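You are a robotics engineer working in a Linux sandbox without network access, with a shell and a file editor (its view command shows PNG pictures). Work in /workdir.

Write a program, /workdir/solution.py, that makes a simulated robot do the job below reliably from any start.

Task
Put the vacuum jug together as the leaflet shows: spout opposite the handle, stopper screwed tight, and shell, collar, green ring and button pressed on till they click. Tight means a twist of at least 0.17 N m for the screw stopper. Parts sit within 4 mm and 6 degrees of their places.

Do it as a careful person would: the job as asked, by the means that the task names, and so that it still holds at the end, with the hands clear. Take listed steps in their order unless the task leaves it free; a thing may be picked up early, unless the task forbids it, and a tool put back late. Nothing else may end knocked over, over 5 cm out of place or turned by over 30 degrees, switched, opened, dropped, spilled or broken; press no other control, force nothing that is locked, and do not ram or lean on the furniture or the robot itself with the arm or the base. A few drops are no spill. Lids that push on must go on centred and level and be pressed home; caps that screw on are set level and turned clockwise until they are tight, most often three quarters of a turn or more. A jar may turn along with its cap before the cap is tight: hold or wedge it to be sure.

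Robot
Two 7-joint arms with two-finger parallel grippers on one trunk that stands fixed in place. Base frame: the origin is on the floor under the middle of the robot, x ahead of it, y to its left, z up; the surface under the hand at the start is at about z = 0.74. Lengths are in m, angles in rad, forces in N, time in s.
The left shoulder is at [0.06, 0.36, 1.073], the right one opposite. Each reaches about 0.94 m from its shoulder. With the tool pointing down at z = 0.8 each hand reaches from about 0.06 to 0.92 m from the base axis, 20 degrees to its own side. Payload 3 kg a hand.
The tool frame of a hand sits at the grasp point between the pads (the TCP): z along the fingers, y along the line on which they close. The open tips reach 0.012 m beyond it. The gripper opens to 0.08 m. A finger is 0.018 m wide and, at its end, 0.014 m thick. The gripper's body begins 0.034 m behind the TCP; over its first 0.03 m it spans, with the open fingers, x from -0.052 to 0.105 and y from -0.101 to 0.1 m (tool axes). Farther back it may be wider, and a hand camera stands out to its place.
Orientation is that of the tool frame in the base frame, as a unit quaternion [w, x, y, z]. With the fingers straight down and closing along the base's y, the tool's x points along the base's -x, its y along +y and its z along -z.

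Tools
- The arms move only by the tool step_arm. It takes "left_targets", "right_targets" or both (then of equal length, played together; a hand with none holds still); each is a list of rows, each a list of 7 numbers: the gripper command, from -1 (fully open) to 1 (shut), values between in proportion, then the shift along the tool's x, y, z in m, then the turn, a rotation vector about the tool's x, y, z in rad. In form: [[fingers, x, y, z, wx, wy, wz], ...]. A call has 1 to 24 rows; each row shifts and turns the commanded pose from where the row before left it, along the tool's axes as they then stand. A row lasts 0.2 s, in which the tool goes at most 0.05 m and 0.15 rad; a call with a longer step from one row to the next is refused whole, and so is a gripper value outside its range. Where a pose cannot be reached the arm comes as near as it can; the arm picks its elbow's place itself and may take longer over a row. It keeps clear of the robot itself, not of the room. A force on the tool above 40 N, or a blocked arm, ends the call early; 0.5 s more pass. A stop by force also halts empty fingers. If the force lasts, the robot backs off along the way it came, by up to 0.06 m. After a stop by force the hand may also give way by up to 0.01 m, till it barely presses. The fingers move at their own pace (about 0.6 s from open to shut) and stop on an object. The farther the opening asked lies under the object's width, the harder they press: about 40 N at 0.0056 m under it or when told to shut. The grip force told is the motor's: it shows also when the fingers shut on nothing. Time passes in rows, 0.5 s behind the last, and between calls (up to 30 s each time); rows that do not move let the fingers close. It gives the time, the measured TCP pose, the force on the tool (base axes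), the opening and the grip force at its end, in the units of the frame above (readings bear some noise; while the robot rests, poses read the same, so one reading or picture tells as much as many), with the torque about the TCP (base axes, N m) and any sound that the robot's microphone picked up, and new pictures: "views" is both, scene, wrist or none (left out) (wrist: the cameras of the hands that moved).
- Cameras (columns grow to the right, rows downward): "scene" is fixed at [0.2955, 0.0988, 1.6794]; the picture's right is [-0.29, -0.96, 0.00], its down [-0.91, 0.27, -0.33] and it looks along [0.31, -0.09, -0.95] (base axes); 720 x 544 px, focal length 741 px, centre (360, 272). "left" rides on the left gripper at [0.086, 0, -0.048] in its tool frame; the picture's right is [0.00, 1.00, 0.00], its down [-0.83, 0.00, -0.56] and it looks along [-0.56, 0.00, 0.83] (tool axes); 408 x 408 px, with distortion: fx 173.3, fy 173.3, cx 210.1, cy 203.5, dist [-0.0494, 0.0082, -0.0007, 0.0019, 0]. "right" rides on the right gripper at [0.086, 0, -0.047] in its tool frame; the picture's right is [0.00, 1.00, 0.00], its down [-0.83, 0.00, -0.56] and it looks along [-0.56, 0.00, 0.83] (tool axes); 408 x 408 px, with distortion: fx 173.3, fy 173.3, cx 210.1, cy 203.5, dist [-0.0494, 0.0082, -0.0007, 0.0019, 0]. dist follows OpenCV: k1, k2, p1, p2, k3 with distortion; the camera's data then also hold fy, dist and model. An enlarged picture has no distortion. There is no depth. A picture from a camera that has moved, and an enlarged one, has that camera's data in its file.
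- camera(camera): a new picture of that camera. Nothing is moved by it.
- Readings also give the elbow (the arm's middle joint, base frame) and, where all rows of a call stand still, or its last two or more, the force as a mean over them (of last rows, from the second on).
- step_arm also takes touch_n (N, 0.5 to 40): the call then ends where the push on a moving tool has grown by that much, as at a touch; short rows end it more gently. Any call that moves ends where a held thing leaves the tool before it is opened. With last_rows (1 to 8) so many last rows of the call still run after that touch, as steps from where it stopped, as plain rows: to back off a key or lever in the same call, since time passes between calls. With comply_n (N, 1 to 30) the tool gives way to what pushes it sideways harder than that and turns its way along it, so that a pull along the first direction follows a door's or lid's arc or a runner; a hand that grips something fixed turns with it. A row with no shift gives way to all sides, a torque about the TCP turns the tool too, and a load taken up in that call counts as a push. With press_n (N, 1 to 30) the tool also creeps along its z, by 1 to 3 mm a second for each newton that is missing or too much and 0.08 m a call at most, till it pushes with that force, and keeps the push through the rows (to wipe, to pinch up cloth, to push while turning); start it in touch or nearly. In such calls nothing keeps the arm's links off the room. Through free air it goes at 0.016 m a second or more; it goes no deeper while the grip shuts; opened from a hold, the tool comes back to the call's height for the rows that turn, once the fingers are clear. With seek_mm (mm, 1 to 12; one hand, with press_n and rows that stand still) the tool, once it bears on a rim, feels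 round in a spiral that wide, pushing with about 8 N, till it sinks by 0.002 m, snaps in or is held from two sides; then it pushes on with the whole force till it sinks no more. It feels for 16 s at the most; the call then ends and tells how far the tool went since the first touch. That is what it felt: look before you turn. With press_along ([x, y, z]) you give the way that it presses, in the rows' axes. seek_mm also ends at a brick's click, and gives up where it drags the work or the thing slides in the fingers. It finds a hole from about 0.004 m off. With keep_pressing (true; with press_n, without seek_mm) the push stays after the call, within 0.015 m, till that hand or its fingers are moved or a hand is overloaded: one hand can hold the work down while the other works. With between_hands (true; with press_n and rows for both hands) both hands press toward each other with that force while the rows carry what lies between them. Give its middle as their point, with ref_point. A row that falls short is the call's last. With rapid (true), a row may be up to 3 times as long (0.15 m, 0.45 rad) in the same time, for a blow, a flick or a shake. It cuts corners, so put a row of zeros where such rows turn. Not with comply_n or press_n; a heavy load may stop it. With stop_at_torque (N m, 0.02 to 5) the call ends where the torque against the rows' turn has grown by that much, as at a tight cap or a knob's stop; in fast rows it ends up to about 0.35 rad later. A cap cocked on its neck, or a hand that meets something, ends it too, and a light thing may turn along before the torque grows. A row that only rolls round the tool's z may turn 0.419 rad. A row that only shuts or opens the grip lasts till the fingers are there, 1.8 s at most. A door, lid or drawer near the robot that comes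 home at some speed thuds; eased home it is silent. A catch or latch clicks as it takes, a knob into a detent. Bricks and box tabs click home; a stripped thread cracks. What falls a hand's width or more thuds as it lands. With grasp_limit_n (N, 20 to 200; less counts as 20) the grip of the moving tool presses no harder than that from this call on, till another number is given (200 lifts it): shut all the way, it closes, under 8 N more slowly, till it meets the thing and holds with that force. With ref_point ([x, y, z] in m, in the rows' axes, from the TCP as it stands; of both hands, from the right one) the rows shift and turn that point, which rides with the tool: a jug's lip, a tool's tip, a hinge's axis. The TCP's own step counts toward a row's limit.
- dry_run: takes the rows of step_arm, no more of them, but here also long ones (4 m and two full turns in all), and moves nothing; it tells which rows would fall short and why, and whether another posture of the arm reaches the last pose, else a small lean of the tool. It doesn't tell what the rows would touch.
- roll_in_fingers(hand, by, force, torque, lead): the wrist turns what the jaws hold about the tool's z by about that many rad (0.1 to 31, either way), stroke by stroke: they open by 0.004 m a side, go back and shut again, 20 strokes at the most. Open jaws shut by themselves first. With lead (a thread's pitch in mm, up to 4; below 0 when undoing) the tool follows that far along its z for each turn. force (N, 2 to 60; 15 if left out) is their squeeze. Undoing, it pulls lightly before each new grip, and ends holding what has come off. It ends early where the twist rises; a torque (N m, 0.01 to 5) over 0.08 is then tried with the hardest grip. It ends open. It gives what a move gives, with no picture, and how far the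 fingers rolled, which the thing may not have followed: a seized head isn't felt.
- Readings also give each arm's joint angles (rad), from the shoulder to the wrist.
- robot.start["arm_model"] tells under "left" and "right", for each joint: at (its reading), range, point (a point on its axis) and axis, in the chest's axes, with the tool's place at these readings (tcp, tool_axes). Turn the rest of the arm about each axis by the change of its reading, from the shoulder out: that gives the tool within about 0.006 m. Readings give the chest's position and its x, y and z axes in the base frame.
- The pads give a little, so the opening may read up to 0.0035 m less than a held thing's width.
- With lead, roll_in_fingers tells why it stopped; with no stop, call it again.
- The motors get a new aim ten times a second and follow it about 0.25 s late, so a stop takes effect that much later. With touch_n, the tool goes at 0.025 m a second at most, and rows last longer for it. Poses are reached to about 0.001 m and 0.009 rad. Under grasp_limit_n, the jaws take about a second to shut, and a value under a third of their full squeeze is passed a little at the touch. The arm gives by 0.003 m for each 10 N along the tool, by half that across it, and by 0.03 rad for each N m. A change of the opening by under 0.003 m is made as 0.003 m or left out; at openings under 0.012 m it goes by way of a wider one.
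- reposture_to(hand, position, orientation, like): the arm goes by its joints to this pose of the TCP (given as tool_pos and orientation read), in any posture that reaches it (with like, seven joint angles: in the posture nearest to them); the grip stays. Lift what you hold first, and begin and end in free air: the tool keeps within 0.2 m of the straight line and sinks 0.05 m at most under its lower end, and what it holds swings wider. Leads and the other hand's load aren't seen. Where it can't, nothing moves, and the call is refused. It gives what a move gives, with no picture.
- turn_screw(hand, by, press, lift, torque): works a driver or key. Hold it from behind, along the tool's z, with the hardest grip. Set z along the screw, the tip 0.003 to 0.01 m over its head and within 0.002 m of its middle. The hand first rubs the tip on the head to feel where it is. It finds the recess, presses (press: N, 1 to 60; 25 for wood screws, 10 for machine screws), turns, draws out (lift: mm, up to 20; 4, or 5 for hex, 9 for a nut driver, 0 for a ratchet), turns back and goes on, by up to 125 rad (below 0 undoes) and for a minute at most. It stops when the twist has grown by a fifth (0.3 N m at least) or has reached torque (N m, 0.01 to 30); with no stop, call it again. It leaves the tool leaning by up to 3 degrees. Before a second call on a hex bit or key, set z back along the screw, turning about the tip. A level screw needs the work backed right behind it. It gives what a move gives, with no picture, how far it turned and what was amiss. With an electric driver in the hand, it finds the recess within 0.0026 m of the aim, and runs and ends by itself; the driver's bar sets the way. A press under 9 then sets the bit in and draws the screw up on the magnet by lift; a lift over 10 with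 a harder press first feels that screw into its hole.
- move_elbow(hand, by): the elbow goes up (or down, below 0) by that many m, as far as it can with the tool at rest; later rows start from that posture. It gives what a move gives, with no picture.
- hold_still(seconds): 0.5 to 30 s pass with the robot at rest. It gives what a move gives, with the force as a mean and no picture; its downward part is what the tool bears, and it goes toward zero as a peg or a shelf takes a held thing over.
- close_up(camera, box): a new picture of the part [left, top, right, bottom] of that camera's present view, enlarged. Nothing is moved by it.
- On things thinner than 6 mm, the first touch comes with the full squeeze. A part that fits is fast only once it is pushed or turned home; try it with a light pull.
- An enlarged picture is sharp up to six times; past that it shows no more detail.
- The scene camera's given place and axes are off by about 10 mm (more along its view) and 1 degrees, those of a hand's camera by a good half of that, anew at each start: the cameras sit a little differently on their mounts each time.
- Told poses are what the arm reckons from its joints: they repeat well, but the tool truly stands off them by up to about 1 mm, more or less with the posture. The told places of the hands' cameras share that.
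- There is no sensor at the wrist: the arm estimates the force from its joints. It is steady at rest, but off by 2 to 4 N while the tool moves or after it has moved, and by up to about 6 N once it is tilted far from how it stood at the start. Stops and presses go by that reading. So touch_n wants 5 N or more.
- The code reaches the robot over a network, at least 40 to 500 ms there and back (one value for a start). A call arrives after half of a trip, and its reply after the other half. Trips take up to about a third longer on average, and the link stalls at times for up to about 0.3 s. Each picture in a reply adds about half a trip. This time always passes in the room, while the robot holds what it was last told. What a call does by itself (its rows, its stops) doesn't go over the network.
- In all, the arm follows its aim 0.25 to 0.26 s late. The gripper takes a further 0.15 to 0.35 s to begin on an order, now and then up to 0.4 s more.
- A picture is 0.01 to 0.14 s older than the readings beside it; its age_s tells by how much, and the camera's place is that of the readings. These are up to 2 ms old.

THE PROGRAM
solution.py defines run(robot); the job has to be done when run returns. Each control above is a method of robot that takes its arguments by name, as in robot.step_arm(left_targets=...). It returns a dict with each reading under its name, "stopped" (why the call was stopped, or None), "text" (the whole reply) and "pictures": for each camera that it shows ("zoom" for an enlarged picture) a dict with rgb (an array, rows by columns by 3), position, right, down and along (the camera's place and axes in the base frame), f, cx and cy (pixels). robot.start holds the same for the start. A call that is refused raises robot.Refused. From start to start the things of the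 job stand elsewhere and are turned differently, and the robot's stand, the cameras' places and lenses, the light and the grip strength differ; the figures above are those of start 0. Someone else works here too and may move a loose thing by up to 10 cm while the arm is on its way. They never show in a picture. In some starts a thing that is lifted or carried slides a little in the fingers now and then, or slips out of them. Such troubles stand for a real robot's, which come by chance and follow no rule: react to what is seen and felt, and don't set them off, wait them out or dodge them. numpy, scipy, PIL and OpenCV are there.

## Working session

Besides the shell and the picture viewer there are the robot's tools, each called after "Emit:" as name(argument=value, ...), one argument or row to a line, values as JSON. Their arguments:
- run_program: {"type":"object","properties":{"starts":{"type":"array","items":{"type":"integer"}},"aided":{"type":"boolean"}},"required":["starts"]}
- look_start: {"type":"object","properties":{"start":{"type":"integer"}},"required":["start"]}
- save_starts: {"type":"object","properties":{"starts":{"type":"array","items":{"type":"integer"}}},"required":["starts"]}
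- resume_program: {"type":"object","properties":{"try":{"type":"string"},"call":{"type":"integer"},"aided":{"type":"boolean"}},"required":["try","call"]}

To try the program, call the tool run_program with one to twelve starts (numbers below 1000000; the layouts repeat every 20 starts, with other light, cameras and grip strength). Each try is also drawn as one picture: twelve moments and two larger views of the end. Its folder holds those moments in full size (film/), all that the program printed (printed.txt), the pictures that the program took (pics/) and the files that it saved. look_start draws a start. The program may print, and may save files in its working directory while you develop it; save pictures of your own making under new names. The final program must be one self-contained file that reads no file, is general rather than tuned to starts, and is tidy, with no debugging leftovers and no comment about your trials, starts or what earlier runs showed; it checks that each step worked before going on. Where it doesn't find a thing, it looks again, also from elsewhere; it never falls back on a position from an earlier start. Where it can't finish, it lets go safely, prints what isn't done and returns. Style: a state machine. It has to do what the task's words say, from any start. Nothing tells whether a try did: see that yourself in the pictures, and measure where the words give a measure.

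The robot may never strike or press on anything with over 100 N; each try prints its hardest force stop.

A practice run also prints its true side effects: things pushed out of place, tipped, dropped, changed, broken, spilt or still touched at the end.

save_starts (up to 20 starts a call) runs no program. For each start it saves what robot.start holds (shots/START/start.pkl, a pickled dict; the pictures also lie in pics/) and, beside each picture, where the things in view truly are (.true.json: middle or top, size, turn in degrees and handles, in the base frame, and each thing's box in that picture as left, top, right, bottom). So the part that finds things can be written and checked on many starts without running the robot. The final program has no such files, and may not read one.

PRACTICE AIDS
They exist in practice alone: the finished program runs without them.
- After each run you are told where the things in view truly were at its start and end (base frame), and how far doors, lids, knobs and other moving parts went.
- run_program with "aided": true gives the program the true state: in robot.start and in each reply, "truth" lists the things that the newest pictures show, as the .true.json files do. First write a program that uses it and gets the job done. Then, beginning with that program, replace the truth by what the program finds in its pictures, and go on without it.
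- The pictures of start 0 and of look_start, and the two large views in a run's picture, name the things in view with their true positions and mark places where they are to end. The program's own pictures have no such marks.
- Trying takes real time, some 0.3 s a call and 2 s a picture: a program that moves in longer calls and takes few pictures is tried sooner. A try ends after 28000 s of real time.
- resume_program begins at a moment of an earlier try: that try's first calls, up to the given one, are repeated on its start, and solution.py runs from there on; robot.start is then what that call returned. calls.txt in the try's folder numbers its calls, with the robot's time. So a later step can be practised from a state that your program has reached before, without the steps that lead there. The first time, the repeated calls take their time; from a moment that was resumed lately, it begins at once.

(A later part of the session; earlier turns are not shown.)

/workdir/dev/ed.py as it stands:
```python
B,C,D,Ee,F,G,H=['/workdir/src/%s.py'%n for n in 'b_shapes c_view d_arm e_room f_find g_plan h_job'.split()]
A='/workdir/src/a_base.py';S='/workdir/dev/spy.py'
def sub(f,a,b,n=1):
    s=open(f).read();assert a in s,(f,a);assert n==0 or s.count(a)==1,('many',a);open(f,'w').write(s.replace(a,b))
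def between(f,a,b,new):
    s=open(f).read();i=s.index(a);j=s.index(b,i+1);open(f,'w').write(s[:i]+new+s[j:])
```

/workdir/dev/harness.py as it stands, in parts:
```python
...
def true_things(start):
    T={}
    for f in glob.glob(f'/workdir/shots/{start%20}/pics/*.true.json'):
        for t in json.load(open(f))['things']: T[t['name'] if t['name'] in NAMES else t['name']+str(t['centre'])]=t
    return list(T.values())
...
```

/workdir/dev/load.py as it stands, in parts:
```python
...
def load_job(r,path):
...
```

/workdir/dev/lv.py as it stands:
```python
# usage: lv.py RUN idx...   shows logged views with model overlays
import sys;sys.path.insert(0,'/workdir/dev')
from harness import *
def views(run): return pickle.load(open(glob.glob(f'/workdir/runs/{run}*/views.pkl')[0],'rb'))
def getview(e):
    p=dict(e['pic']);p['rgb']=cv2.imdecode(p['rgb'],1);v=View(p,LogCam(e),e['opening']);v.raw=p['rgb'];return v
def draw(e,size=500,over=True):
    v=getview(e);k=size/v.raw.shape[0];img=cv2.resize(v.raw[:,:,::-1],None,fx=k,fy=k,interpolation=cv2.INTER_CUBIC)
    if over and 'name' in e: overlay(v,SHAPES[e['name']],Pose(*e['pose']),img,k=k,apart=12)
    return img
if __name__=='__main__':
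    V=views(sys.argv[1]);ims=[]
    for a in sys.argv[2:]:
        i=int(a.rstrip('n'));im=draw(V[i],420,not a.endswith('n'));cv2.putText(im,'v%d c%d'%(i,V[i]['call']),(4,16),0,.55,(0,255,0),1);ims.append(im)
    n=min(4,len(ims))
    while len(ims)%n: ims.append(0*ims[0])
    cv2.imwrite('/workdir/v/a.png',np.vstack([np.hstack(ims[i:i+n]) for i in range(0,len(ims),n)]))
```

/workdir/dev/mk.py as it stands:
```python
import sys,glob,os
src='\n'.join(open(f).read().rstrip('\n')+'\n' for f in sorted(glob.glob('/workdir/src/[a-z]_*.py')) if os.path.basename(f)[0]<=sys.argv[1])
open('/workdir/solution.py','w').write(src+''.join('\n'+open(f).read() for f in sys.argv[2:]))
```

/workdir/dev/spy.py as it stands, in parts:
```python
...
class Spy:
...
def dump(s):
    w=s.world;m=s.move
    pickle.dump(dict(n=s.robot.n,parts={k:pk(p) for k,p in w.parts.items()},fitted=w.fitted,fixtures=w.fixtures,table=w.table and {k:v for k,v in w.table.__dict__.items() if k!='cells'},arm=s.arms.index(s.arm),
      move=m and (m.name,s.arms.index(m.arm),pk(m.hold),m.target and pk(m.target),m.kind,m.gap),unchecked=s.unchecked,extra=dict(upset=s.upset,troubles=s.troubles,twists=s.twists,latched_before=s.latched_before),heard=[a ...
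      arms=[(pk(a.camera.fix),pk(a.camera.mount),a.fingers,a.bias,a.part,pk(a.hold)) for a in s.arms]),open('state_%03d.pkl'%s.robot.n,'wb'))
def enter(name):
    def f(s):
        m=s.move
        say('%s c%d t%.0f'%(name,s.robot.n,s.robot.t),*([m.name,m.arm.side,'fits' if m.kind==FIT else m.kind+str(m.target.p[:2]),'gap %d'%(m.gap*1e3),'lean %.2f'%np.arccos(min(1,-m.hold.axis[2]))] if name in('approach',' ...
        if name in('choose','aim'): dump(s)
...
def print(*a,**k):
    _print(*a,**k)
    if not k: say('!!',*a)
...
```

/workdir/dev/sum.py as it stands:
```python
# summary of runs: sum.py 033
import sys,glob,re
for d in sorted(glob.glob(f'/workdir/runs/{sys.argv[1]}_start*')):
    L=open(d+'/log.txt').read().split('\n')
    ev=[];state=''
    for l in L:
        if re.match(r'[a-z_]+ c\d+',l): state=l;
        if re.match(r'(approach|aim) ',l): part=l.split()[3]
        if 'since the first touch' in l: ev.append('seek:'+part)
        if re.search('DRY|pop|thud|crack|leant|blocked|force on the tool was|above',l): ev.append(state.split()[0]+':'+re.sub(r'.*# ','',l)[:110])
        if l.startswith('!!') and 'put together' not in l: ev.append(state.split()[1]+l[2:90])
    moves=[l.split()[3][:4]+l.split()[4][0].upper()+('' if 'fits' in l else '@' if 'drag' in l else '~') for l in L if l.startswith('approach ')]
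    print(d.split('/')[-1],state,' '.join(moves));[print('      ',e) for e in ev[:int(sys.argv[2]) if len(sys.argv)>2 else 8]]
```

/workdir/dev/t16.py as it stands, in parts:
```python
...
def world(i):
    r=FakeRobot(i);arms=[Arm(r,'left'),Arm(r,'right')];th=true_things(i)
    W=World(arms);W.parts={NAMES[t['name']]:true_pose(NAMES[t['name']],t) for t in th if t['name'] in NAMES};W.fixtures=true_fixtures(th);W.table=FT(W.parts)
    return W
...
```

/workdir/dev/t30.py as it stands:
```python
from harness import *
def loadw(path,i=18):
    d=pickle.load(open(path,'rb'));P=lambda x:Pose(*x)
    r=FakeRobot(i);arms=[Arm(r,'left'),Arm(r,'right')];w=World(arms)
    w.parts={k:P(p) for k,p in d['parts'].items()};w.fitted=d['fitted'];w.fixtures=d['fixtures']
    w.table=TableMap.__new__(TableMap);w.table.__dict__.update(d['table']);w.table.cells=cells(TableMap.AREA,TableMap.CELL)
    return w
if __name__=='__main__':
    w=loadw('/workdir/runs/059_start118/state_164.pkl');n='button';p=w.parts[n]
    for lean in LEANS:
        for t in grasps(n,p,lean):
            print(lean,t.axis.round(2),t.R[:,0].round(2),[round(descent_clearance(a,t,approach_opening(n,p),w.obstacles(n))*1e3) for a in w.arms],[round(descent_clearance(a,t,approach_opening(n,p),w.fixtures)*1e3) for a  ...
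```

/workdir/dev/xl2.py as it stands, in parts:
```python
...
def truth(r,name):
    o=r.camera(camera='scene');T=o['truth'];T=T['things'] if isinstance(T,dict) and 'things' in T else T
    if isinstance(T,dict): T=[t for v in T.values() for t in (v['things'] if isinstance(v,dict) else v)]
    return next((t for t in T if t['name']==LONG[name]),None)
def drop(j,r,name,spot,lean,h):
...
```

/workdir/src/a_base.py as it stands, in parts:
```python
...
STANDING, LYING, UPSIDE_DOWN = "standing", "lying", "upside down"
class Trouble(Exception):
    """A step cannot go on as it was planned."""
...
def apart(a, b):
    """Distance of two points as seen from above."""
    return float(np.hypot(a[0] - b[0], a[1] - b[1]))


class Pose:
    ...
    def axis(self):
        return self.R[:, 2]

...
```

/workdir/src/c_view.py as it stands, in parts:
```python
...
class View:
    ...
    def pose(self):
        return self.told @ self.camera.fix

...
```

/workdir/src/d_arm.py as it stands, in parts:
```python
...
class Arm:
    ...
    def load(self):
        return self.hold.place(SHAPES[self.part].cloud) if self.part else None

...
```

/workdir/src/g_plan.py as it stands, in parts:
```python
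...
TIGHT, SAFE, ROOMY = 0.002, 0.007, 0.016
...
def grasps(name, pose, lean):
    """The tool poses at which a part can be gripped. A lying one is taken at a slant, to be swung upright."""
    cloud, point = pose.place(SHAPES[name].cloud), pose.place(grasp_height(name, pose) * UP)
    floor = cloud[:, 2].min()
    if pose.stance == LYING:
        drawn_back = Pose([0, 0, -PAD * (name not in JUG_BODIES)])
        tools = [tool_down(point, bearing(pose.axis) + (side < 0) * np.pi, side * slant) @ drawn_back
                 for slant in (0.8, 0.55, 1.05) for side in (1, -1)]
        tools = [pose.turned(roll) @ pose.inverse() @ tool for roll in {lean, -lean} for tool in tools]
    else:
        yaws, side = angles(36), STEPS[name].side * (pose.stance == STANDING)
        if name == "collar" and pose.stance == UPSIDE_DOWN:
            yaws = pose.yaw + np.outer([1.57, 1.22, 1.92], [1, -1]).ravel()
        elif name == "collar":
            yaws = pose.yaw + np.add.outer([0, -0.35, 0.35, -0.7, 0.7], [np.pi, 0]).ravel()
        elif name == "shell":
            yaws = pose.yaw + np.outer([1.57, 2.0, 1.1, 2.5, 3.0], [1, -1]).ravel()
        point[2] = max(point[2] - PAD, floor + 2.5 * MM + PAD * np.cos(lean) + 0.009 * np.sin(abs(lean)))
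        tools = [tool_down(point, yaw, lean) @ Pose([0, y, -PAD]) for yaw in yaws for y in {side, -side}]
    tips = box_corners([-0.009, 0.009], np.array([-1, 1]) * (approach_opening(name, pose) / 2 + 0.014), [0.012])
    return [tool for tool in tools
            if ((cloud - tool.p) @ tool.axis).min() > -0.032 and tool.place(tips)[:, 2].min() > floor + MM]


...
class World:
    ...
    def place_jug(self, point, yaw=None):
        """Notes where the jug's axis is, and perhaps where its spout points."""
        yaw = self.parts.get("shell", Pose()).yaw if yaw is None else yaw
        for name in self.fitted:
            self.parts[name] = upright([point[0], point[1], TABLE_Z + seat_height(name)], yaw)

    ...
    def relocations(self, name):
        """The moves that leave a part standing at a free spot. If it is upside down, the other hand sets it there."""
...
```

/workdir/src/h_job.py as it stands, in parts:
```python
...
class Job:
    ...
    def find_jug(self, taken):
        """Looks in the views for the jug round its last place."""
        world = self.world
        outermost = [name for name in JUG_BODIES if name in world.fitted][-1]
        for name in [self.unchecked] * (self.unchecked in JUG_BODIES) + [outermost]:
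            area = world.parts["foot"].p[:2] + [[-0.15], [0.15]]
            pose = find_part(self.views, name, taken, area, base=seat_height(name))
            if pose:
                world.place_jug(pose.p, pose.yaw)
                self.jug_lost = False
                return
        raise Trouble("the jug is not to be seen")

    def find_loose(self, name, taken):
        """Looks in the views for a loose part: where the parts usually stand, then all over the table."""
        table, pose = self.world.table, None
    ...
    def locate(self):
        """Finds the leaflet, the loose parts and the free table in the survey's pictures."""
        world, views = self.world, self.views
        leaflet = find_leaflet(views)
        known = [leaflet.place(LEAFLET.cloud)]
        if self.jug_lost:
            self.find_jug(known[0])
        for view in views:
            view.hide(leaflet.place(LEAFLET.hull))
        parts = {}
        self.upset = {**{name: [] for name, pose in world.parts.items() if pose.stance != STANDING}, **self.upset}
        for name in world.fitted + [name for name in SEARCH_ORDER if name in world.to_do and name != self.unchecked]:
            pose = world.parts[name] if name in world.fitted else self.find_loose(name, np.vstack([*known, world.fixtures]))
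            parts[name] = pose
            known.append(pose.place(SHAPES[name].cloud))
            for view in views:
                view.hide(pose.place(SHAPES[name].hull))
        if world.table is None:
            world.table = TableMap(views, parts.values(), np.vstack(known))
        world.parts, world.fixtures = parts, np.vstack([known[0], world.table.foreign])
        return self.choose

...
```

```bash
cd /workdir; tail -3 runs/059_start118/calls.txt | cut -c1-150; cat > dev/e62.py <<'EOF'
from ed import *
sub(G,'''side * slant) @ drawn_back
                 for slant in (0.8, 0.55, 1.05) for side in (1, -1)]''','''side * share * pose.tilt) @ drawn_back
                 for share in (0.51, 0.35, 0.67) for side in (1, -1)]''')
sub(H,'''            if pose:
                world.place_jug(pose.p, pose.yaw)
                self.jug_lost = False
                return
        raise Trouble("the jug is not to be seen")
''','''            if pose:
                if self.jug_lost or apart(pose.p, world.parts["foot"].p) > 0.012:
                    world.place_jug(pose.p, pose.yaw)
                self.jug_lost = False
                return
        if self.jug_lost:
            raise Trouble("the jug is not to be seen")
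''')
sub(H,'''        if self.jug_lost:
            self.find_jug(known[0])
''','''        self.find_jug(known[0])
''')
sub(S,"np.arccos(min(1,-m.hold.axis[2]))","np.arccos(np.clip(-m.hold.axis[2],-1,1))")
EOF
cd dev; python3 e62.py; cd ..
cat > dev/x26.py <<'EOF'

def run(robot):
    r=Spy(robot);j=load_job(r,'/workdir/runs/059_start118/state_164.pkl');j.move=None
    try: j.run()
    finally: pickle.dump(_views,open('views.pkl','wb'));pickle.dump(_joints,open('joints.pkl','wb'))
EOF
python3 dev/mk.py h dev/spy.py dev/load.py dev/x26.py
```

```text
336 671.3 s step_arm
337 672.8 s step_arm
338 673.1 s camera
```

Emit:
resume_program(
  try="059_start118",
  call=338,
)

```text
start 118: the program ran to its end; ended at 1508 s after 496 calls; force stops 0; side effects: none; picture: runs/060_start118/film.png
truly, at the start (base frame, m): jug foot middle [0.46, -0.024, 0.757], turned 168.0 degrees; liner cushion middle [0.428, -0.173, 0.748], turned 87.0 degrees; mirrored flask liner middle [0.499, 0.178, 0.822], turned -17.0 degrees; neck seal middle [0.555, -0.284, 0.747], turned 174.0 degrees; tea leaf basket middle [0.361, -0.205, 0.781], turned 11.0 degrees; steel jug shell middle [0.355, 0.203, 0.781], turned 174.0 degrees; spout collar middle [0.535, -0.162, 0.763], turned 125.0 degrees; screw stopper middle [0.299, 0.056, 0.762], turned 26.0 degrees; marker ring middle [0.331, -0.285, 0.745], turned -70.0 degrees; pouring button middle [0.252, -0.238, 0.751], turned -41.0 degrees; oval serving board middle [0.568, -0.56, 0.832], turned -90.0 degrees; oval serving board middle [0.626, -0.56, 0.832], turned -90.0 degrees; oval serving board middle [0.684, -0.56, 0.832], turned -90.0 degrees; board holder middle [0.654, -0.56, 0.777], turned -90.0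 degrees; oval serving board middle [0.742, -0.56, 0.832], turned -90.0 degrees
truly, at the end (base frame, m): jug foot middle [0.509, -0.109, 0.757], turned 105.0 degrees; mirrored flask liner middle [0.508, -0.109, 0.843], turned -101.0 degrees; neck seal middle [0.509, -0.109, 0.926], turned 164.0 degrees; tea leaf basket middle [0.509, -0.109, 0.924], turned 50.0 degrees; steel jug shell middle [0.485, -0.104, 0.84], turned -13.0 degrees; spout collar middle [0.518, -0.111, 0.934], turned -13.0 degrees; screw stopper middle [0.509, -0.109, 0.96], turned -32.0 degrees; marker ring middle [0.302, -0.267, 0.745], turned 140.0 degrees; pouring button middle [0.562, -0.286, 0.751], turned -94.0 degrees; oval serving board middle [0.569, -0.579, 0.833], turned -90.0 degrees; oval serving board middle [0.627, -0.56, 0.832], turned -90.0 degrees; oval serving board middle [0.685, -0.56, 0.832], turned -90.0 degrees
approach: the collar is no longer where it was
Not done: the ring is not fitted.
Not done: the button is not fitted.
```

```bash
cd /workdir; grep -vE "^   (hold|lined|descend)|touch z" runs/060_start118/log.txt | cut -c1-220 | head -90
```

```text
survey c3 t666
   UNWIND left [0.44 0.6  1.23] [-0.52 -0.35 -0.02  2.03 -0.    1.45 -0.05]
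   UNWIND left [0.49 0.23 1.23] [ 0.27 -0.37  0.02  2.06 -0.    1.4   0.29]
locate c32 t717
    foot[ 507 -110] seal[682 -21] ring[ 301 -268] butt[ 618 -154] cush[ 426 -175] shel[332 206]/ line[497 178] coll[578  20] stop[298  55] bask[ 306 -114]
choose c32 t717
examine c32 t717
   stance button tilt 1.00 q 0.81 [ 620.  -150.3  752.8] yaw -90 v10
choose c40 t764
examine c40 t764
   stance basket tilt 0.00 q 0.93 [ 307.2 -113.8  781.5] yaw -0 v13
choose c46 t775
approach c46 t775 button right aside[ 0.56 -0.29] gap 22 lean 0.49
   measure button [ 0.2 -0.9  0. ] z6.9 tilt 1.000 q 0.65 0.65 0.54 0.65 0.68 v15
carry c57 t795
set_aside c58 t795 button right aside[ 0.56 -0.29] gap 24 lean 0.49
choose c66 t810
examine c66 t810
   stance button tilt 0.00 q 0.93 [ 561.8 -286.7  750.8] yaw 0 v20
choose c72 t820
approach c72 t820 cushion right fits gap 18 lean 0.00
   measure cushion [1.2 0.5 0.1] z0.1 tilt 0.000 q 0.87 0.87 0.82 0.87 0.86 v22
carry c82 t835
aim c83 t835 cushion right fits gap 30 lean 0.00
   measure foot [ 1.4 -0.9  0.2] z0.2 tilt 0.000 q 0.88 0.88 0.78 0.88 0.69 v25
insert c87 t840
release c101 t856
inspect c103 t859
   measure cushion [ 0.4 -0.2 -2.7] z5.3 tilt 0.001 q 0.88 0.88 0.66 0.88 0.89 v33
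choose c107 t863
approach c107 t863 liner left fits gap 30 lean 0.00
   measure liner [0.6 0.6 0.2] z0.2 tilt 0.000 q 0.93 0.93 0.72 0.93 0.91 v35
carry c119 t884
aim c120 t884 liner left fits gap 30 lean 0.01
   measure foot [-0.7  2.2  0.6] z0.6 tilt 0.000 q 0.82 0.82 0.75 0.81 0.84 v38
insert c125 t892
release c137 t907
inspect c139 t911
   measure liner [ 0.1 -0.6 -2.6] z21.4 tilt 0.001 q 0.92 0.92 0.87 0.92 0.91 v45
choose c143 t915
approach c143 t915 shell left aside[0.44 0.15] gap 30 lean 0.52
   measure shell [0.9 0.2 0. ] z52.5 tilt 1.571 q 0.73 0.75 0.70 0.75 0.72 v47
carry c153 t934
set_aside c154 t934 shell left aside[0.44 0.15] gap 30 lean 0.05
choose c162 t949
approach c162 t949 shell left fits gap 30 lean 0.00
   measure shell [-0.6 -0.1  0.4] z0.4 tilt 0.000 q 0.98 0.98 0.79 0.98 0.90 v52
carry c174 t966
aim c175 t966 shell left fits gap 30 lean 0.00
   measure liner [ 0.1 -0.7 -0.3] z20.7 tilt 0.000 q 0.93 0.93 v55
sleeve c177 t970
insert c185 t982
press c193 t993
      # 203 ['heard: snap'] z183.4 F21.3 w51.2
   push 11 dz -1.4 1 F11.1
inspect c206 t1007
   measure shell [-0.6  0.9 -2.6] z16.4 tilt 0.005 q 0.90 0.90 0.89 0.89 0.95 v65
   yaw shell 51.7 d6.7 q 0.57 v66
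choose c211 t1011
approach c211 t1011 seal right fits gap 7 lean 0.00
   measure seal [ 1.5 -0.1  0.5] z0.5 tilt 0.000 q 0.95 0.95 0.73 0.95 0.86 v68
carry c224 t1038
aim c225 t1038 seal right fits gap 30 lean 0.01
   measure liner [ 0.6 -3.1  0.3] z21.3 tilt 0.000 q 0.94 0.94 0.77 0.94 0.77 v71
insert c229 t1044
release c233 t1050
inspect c235 t1053
   measure seal [ 0.4  1.1 -3.1] z178.9 tilt 0.003 q 0.86 0.86 0.66 0.86 0.92 v74
   yaw shell 51.2 d-0.5 q 0.90 0.89 v77
choose c243 t1060
approach c243 t1060 collar left fits gap 22 lean 0.00
   measure collar None q 0.27 0.29 0.47 0.34 0.33 v79
!! approach: the collar is no longer where it was
recover c249 t1074
survey c252 t1079
locate c273 t1112
    foot[ 508 -110] cush[ 508 -110] line[ 508 -110] shel[ 508 -110] seal[ 508 -110] ring[ 301 -268] butt[ 561 -287] coll[578  20] stop[298  56] bask[ 306 -114]
choose c273 t1112
examine c273 t1112
   stance collar tilt 3.14 q 0.77 [579.6  19.4 763.5] yaw 98 v90
choose c284 t1153
approach c284 t1153 collar left aside[0.56 0.09] gap 17 lean 3.14
   measure collar [ 0.3 -0.2 -0.5] z46.5 tilt 3.142 q 0.58 0.58 0.54 0.69 0.43 v92
carry c295 t1169
hand_over c295 t1169
carry c310 t1206
set_aside c311 t1206 collar right aside[0.56 0.09] gap 30 lean 0.01
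choose c319 t1220
approach c319 t1220 collar left fits gap 30 lean 0.00
   measure collar [-0.6  1.9 -0.7] z-0.7 tilt 0.000 q 0.76 0.76 0.67 0.76 0.75 v98
```

```bash
cd /workdir; python3 dev/sum.py 060; grep -c . runs/060_start118/calls.txt; grep -iE "leant|touch(ed|ing) the|board" runs/060_start118/log.txt runs/060_start118/printed.txt | head; python3 - <<'EOF'
import pickle,numpy as np
J=pickle.load(open('/workdir/runs/060_start118/joints.pkl','rb'))
for n,h,p,q,e,a in J:
    if p[1]<-0.25 and p[2]<0.95 and p[0]>0.4: print(n,h,np.round(p,3),np.round(q,2),np.round(e,2))
EOF
```

```text
060_start118 finish c494 t1500 buttR~ cushR lineL shelL~ shelL sealR collL collL~ collL baskR stopL
       c243 approach: the collar is no longer where it was
       c494 Not done: the ring is not fitted.
       c494 Not done: the button is not fitted.
834
59 right [ 0.562 -0.286  0.789] [ 0.15  0.34  0.93 -0.06] [ 0.24 -0.22  1.31]
60 right [ 0.562 -0.286  0.789] [ 0.16  0.34  0.93 -0.06] [ 0.26 -0.29  1.32]
62 right [ 0.562 -0.286  0.772] [ 0.16  0.34  0.92 -0.06] [ 0.27 -0.27  1.31]
63 right [ 0.562 -0.286  0.76 ] [ 0.16  0.34  0.92 -0.06] [ 0.27 -0.26  1.3 ]
64 right [ 0.562 -0.286  0.76 ] [ 0.16  0.34  0.92 -0.06] [ 0.27 -0.26  1.3 ]
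65 right [ 0.562 -0.286  0.76 ] [ 0.16  0.34  0.92 -0.06] [ 0.27 -0.26  1.3 ]
66 right [ 0.551 -0.276  0.802] [ 0.16  0.34  0.92 -0.06] [ 0.24 -0.28  1.33]
67 right [ 0.647 -0.274  0.904] [-0.   -0.07  1.    0.  ] [ 0.24 -0.33  1.34]
69 right [ 0.559 -0.284  0.904] [0.   0.22 0.97 0.  ] [ 0.18 -0.34  1.38]
71 right [ 0.56  -0.29   0.904] [ 0.   -0.5   0.87 -0.  ] [ 0.18 -0.34  1.38]
```

View /workdir/runs/060_start118/film.png

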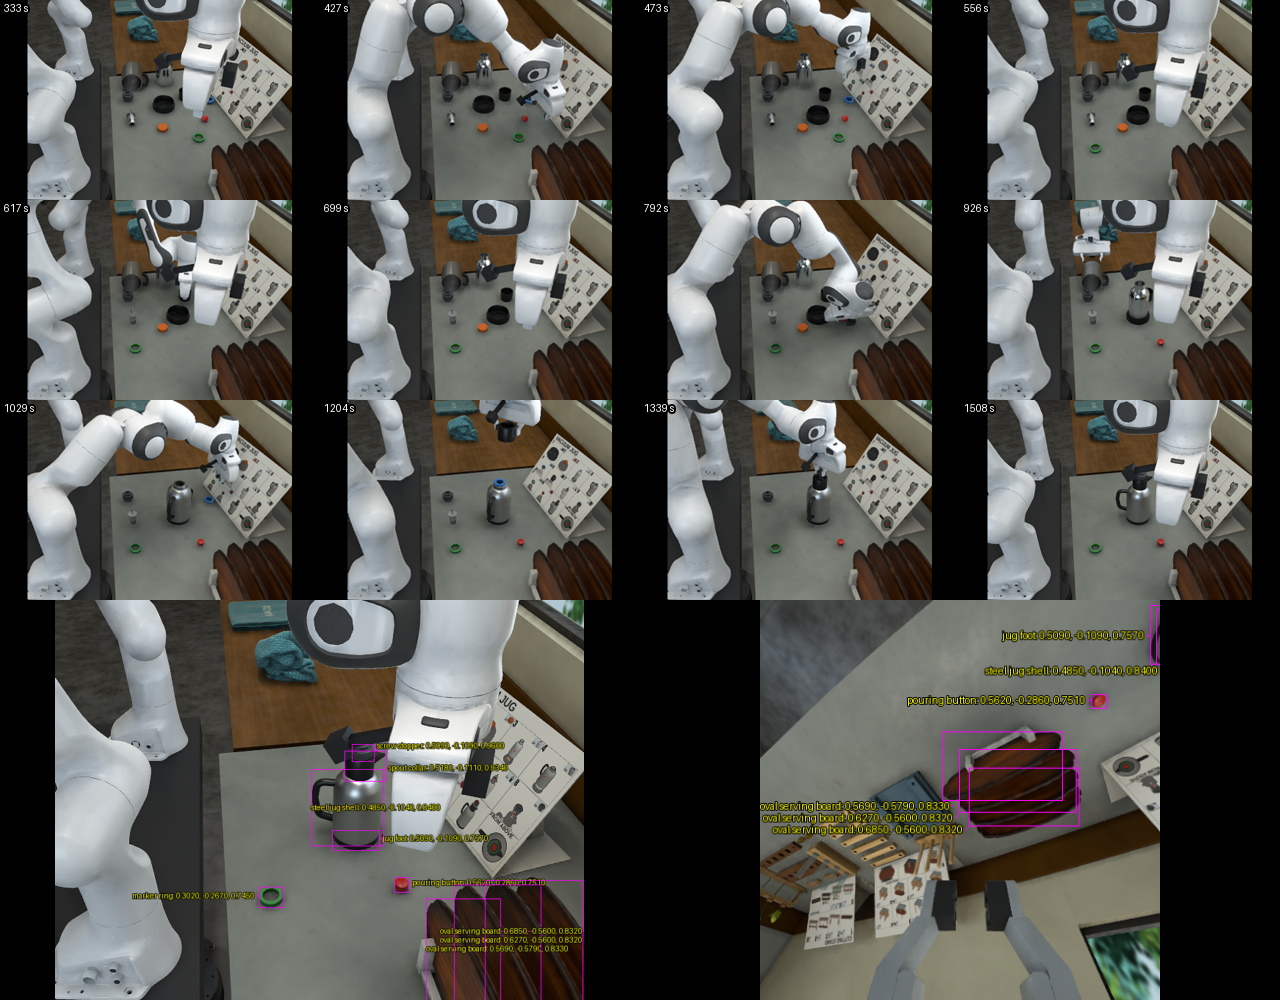

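```bash
cd /workdir/dev; cat > t31.py <<'EOF'
from t30 import *
w=loadw('/workdir/runs/059_start118/state_164.pkl');f=w.table.foreign
for x in np.arange(.5,.8,.02):
    s=f[(abs(f[:,0]-x)<.01)]
    if len(s): print('%.2f'%x,s[:,1].max().round(3),s[:,1].min().round(3))
print([t for t in true_things(18) if 'board' in t['name']])
EOF
python3 t31.py; ls ../runs/060_start118/film; python3 - <<'EOF'
import cv2,glob,numpy as np
fs=sorted(glob.glob('/workdir/runs/060_start118/film/*'))[:12]
ims=[cv2.imread(f) for f in fs];print(ims[0].shape)
ims=[cv2.resize(i[int(i.shape[0]*.6):,int(i.shape[1]*.5):],(400,240)) for i in ims]
cv2.imwrite('/workdir/v/a.png',np.vstack([np.hstack(ims[i:i+3]) for i in range(0,12,3)]))
EOF
```

```text
0.54 -0.427 -0.627
0.56 -0.397 -0.652
0.58 -0.397 -0.652
0.60 -0.387 -0.652
0.62 -0.387 -0.652
0.64 -0.387 -0.652
0.66 -0.387 -0.652
0.68 -0.387 -0.652
0.70 -0.387 -0.652
0.72 -0.387 -0.652
0.74 -0.387 -0.652
0.76 -0.397 -0.657
0.78 -0.422 -0.657
0.80 -0.472 -0.657
[{'name': 'oval serving board', 'centre': [0.568, -0.56, 0.832], 'size': [0.32, 0.154, 0.018], 'yaw': -90.0, 'tilt': 89, 'foot_top_z': [0.755, 0.909]}, {'name': 'oval serving board', 'centre': [0.626, -0.56, 0.832], 'size': [0.32, 0.154, 0.018], 'yaw': -90.0, 'tilt': 89, 'foot_top_z': [0.755, 0.909]}, {'name': 'oval serving board', 'centre': [0.684, -0.56, 0.832], 'size': [0.32, 0.154, 0.018], 'yaw': -90.0, 'tilt': 89, 'foot_top_z': [0.755, 0.909]}, {'name': 'oval serving board', 'centre': [0.742, -0.56, 0.832], 'size': [0.32, 0.154, 0.018], 'yaw': -90.0, 'tilt': 89, 'foot_top_z': [0.755, 0.909]}, {'name': 'board holder', 'centre': [0.654, -0.56, 0.777], 'size': [0.188, 0.236, 0.075], 'yaw': -90.0, 'tilt': 0, 'foot_top_z': [0.74, 0.815]}]
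00_333s.png
01_427s.png
02_473s.png
03_556s.png
04_617s.png
05_699s.png
06_792s.png
07_926s.png
08_1029s.png
09_1204s.png
10_1339s.png
11_1508s.png
(400, 640, 3)
```

View /workdir/v/a.png

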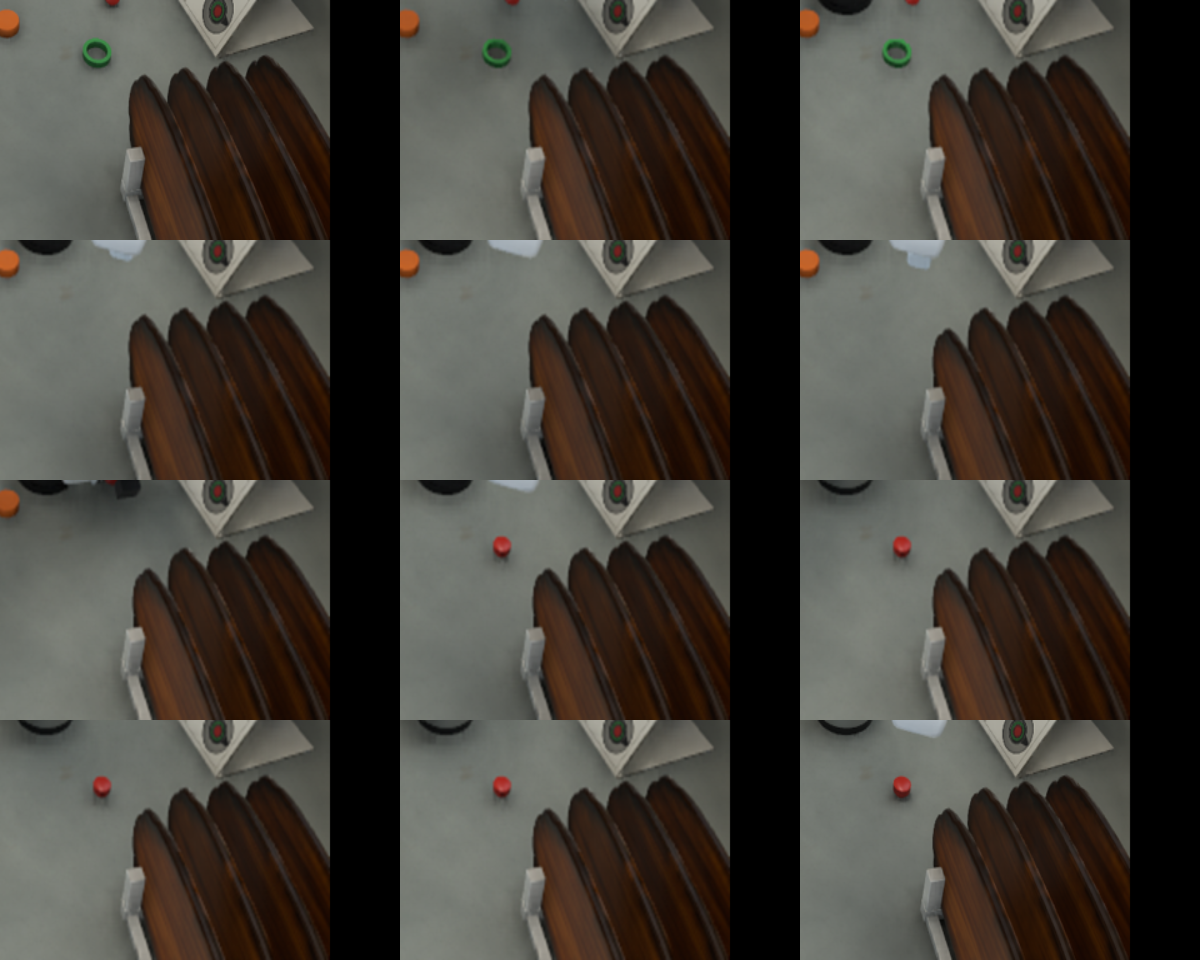

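```bash
cd /workdir; python3 - <<'EOF'
import pickle,numpy as np
J=pickle.load(open('/workdir/runs/060_start118/joints.pkl','rb'))
for n,h,p,q,e,a in J[:8]: print(n,h,np.round(p,3),np.round(q,2))
EOF
cat > dev/x27.py <<'EOF'

MOST_TIME=9000
def until(j,state,stop=('choose','finish')):
    while state and state.__name__ not in stop:
        try: state=state()
        except (Trouble,j.robot.Refused) as t: print(state.__name__,t);j.troubles+=1;state=j.recover
        if j.troubles>5: raise SystemError('too many')
def settle_all(j):
    while j.doubtful: until(j,j.examine)
def cycle(j,r,name,spot,lean,h):
    w=j.world;w.margin=SAFE;j.troubles=0
    drop(j,r,name,spot,lean,h);j.upset[name]=[];j.move=None
    until(j,j.survey);settle_all(j);dump(j);print('dumped',r.n,name,w.parts[name].tilt)
    for _ in range(4):
        if w.parts[name].stance==STANDING: break
        w.margin=SAFE;j.move=next(w.relocations(name),None)
        if not j.move: w.margin=TIGHT;j.move=next(w.relocations(name),None)
        if not j.move: print('no move',name);break
        until(j,j.approach);settle_all(j);t=truth(r,name);print('truth',name,t and (t['centre'],t['yaw'],t['tilt']))
def run(robot):
    r=Spy(robot);j=load_job(r,'/workdir/runs/059_start118/state_062.pkl');w=j.world;j.move=None
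    try:
        for a in (('seal',(.42,-.33),2.1,.12),('stopper',(.36,-.36),1.45,.11),('liner',(.36,-.42),1.35,.12),('stopper',(.45,-.30),2.5,.15)):
            try: cycle(j,r,*a)
            except (Trouble,SystemError,AttributeError) as e: print('cycle failed',a,e);traceback.print_exc();until(j,j.recover)
    finally: pickle.dump(_views,open('views.pkl','wb'));pickle.dump(_joints,open('joints.pkl','wb'))
EOF
python3 dev/mk.py h dev/spy.py dev/load.py dev/xl2.py dev/x27.py
```

```text
4 left [0.478 0.441 1.117] [-0.21  0.07  0.97 -0.11]
5 left [0.45  0.6   1.199] [-0.   -0.25  0.97  0.  ]
6 left [0.45 0.6  1.2 ] [-0.   -0.25  0.97 -0.  ]
7 left [0.443 0.596 1.229] [ 0.   -0.25  0.97 -0.  ]
8 left [0.443 0.597 1.229] [ 0.   -0.25  0.97 -0.  ]
9 left [0.45  0.6   1.201] [-0.   -0.25  0.97  0.  ]
10 right [ 0.361 -0.29   1.1  ] [ 0.02 -0.    1.    0.  ]
12 right [ 0.59 -0.29  1.1 ] [-0.15  0.    0.99 -0.  ]
```

Emit:
resume_program(
  try="056_start118",
  call=174,
  aided=true,
)

```text
start 118: the program crashed; ended at 938 s after 281 calls; force stops 0; side effects: none; picture: runs/061_start118/film.png
truly, at the start (base frame, m): jug foot middle [0.46, -0.024, 0.757], turned 168.0 degrees; liner cushion middle [0.428, -0.173, 0.748], turned 87.0 degrees; mirrored flask liner middle [0.499, 0.178, 0.822], turned -17.0 degrees; neck seal middle [0.555, -0.284, 0.747], turned 174.0 degrees; tea leaf basket middle [0.361, -0.205, 0.781], turned 11.0 degrees; steel jug shell middle [0.355, 0.203, 0.781], turned 174.0 degrees; spout collar middle [0.535, -0.162, 0.763], turned 125.0 degrees; screw stopper middle [0.299, 0.056, 0.762], turned 26.0 degrees; marker ring middle [0.331, -0.285, 0.745], turned -70.0 degrees; pouring button middle [0.252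, -0.238, 0.751], turned -41.0 degrees; oval serving board middle [0.568, -0.56, 0.832], turned -90.0 degrees; oval serving board middle [0.626, -0.56, 0.832], turned -90.0 degrees; oval serving board middle [0.684, -0.56, 0.832], turned -90.0 degrees; board holder middle [0.654, -0.56, 0.777], turned -90.0 degrees; oval serving board middle [0.742, -0.56, 0.832], turned -90.0 degrees
truly, at the end (base frame, m): jug foot middle [0.46, -0.024, 0.757], turned 168.0 degrees; liner cushion middle [0.428, -0.173, 0.748], turned 87.0 degrees; mirrored flask liner middle [0.499, 0.178, 0.822], turned -17.0 degrees; neck seal middle [0.444, -0.093, 0.751], turned -84.0 degrees; tea leaf basket middle [0.301, -0.092, 0.758], turned 12.0 degrees; steel jug shell middle [0.355, 0.203, 0.781], turned 174.0 degrees; spout collar middle [0.573, 0.034, 0.763], turned 91.0 degrees; screw stopper middle [0.299, 0.056, 0.762], turned 26.0 degrees; marker ring middle [0.564, -0.253, 0.745], turned 110.0 degrees; pouring button middle [0.62, -0.149, 0.753], turned -157.0 degrees; oval serving board middle [0.569, -0.561, 0.832], turned -90.0 degrees; oval serving board middle [0.626, -0.56, 0.832], turned -90.0 degrees; oval serving board middle [0.684, -0.56, 0.832], turned -90.0 degrees
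seal 23 2.1 0.12 (0.42, -0.33) {'centre': [0.444, -0.093, 0.751], 'yaw': -84.0, 'tilt': 17, 'foot_top_z': [0.736, 0.767]}
examine what was taken for the seal is something else
locate the seal is not to be seen
examine what was taken for the seal is something else
locate the seal is not to be seen
examine what was taken for the seal is something else
locate the seal is not to be seen
cycle failed ('seal', (0.42, -0.33), 2.1, 0.12) too many
Traceback (most recent call last):
  File "solution.py", line 2154, in run
    try: cycle(j,r,*a)
         ~~~~~^^^^^^^^
  File "solution.py", line 2143, in cycle
    until(j,j.survey);settle_all(j);dump(j);print('dumped',r.n,name,w.parts[name].tilt)
                      ~~~~~~~~~~^^^
  File "solution.py", line 2139, in settle_all
    while j.doubtful: until(j,j.examine)
                      ~~~~~^^^^^^^^^^^^^
  File "solution.py", line 2137, in until
    if j.troubles>5: raise SystemError('too many')
                     ^^^^^^^^^^^^^^^^^^^^^^^^^^^^^
SystemError: too many
Traceback (most recent call last):
  File "solution.py", line 2154, in run
    try: cycle(j,r,*a)
         ~~~~~^^^^^^^^
  File "solution.py", line 2143, in cycle
    until(j,j.survey);settle_all(j);dump(j);print('dumped',r.n,name,w.parts[name].tilt)
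                      ~~~~~~~~~~^^^
  File "solution.py", line 2139, in settle_all
    while j.doubtful: until(j,j.examine)
                      ~~~~~^^^^^^^^^^^^^
  File "solution.py", line 2137, in until
    if j.troubles>5: raise SystemError('too many')
                     ^^^^^^^^^^^^^^^^^^^^^^^^^^^^^
SystemError: too many

During handling of the above exception, another exception occurred:

Traceback (most recent call last):
  File "solution.py", line 2155, in run
    except (Trouble,SystemError,AttributeError) as e: print('cycle failed',a,e);traceback.print_exc();until(j,j.recover)
                                                                                                      ~~~~~^^^^^^^^^^^^^
  File "solution.py", line 2137, in until
    if j.troubles>5: raise SystemError('too many')
                     ^^^^^^^^^^^^^^^^^^^^^^^^^^^^^
SystemError: too many
```

```bash
cd /workdir; grep -vE "^   (hold|lined|descend)|touch z" runs/061_start118/log.txt | cut -c1-200 | head -40; python3 dev/lv.py 061_start118 11 12 13 14
```

```text
approach c3 t335 seal right aside[ 0.42 -0.33] gap 10 lean 0.20
   measure seal [-0.1 -0.1  0.1] z0.1 tilt 0.000 q 0.94 0.94 0.90 0.93 0.91 v1
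      # 16 ['the right wrist leant on something, up to 44 N', 'stopped in row 22 (right hand): the arm was blocked (hand on something outside)'] z179.0 F-1.2 w12.2
      # 19 ['heard: thud, thud'] z359.6 F1.5 w79.7
!! seal 23 2.1 0.12 (0.42, -0.33) {'centre': [0.444, -0.093, 0.751], 'yaw': -84.0, 'tilt': 17, 'foot_top_z': [0.736, 0.767]}
survey c23 t379
locate c45 t413
    foot[459 -24] seal[442 -95] ring[ 562 -255] butt[ 618 -153] cush[ 426 -175] shel[333 206]/ line[497 178] coll[570  23] stop[298  55] bask[300 -94]/
examine c45 t413
   stance ring tilt 3.14 q 0.79 [ 563.6 -254.   745.5] yaw -180 v13
examine c54 t460
   stance button tilt 1.00 q 0.80 [ 620.1 -150.2  752.8] yaw -90 v16
examine c60 t470
   stance collar tilt 3.14 q 0.74 [572.   24.9 763.5] yaw 91 v19
examine c69 t490
   stance basket tilt 1.46 q 0.78 [301.3 -93.6 758.2] yaw 91 v22
examine c76 t508
   stance seal tilt 0.00 q 0.30 [443.1 -95.1 747. ] yaw 0 v25
!! examine what was taken for the seal is something else
recover c82 t519
survey c85 t524
   UNWIND left [0.49 0.23 1.23] [ 0.29 -0.37  0.02  2.06 -0.03  1.41  0.71]
locate c108 t560
!! locate the seal is not to be seen
recover c108 t560
survey c110 t570
   UNWIND left [0.44 0.6  1.23] [-0.53 -0.35 -0.02  2.03 -0.    1.45 -0.05]
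locate c134 t606
    foot[459 -24] seal[442 -95] ring[ 562 -254] butt[ 618 -153] cush[ 426 -175] shel[332 206]/ line[497 178] coll[572  24] stop[298  56] bask[299 -93]/
examine c134 t606
   stance ring tilt 3.14 q 0.79 [ 563.5 -254.1  745.5] yaw 180 v44
examine c140 t646
   stance button tilt 1.00 q 0.81 [ 619.7 -150.4  752.8] yaw -90 v47
examine c147 t657
   stance collar tilt 3.14 q 0.74 [572.   24.7 763.5] yaw 91 v50
examine c156 t676
   stance basket tilt 1.46 q 0.79 [301.2 -93.5 758.2] yaw 91 v53
examine c164 t695
   stance seal tilt 3.14 q 0.31 [445.  -93.8 747. ] yaw 180 v56
!! examine what was taken for the seal is something else
```

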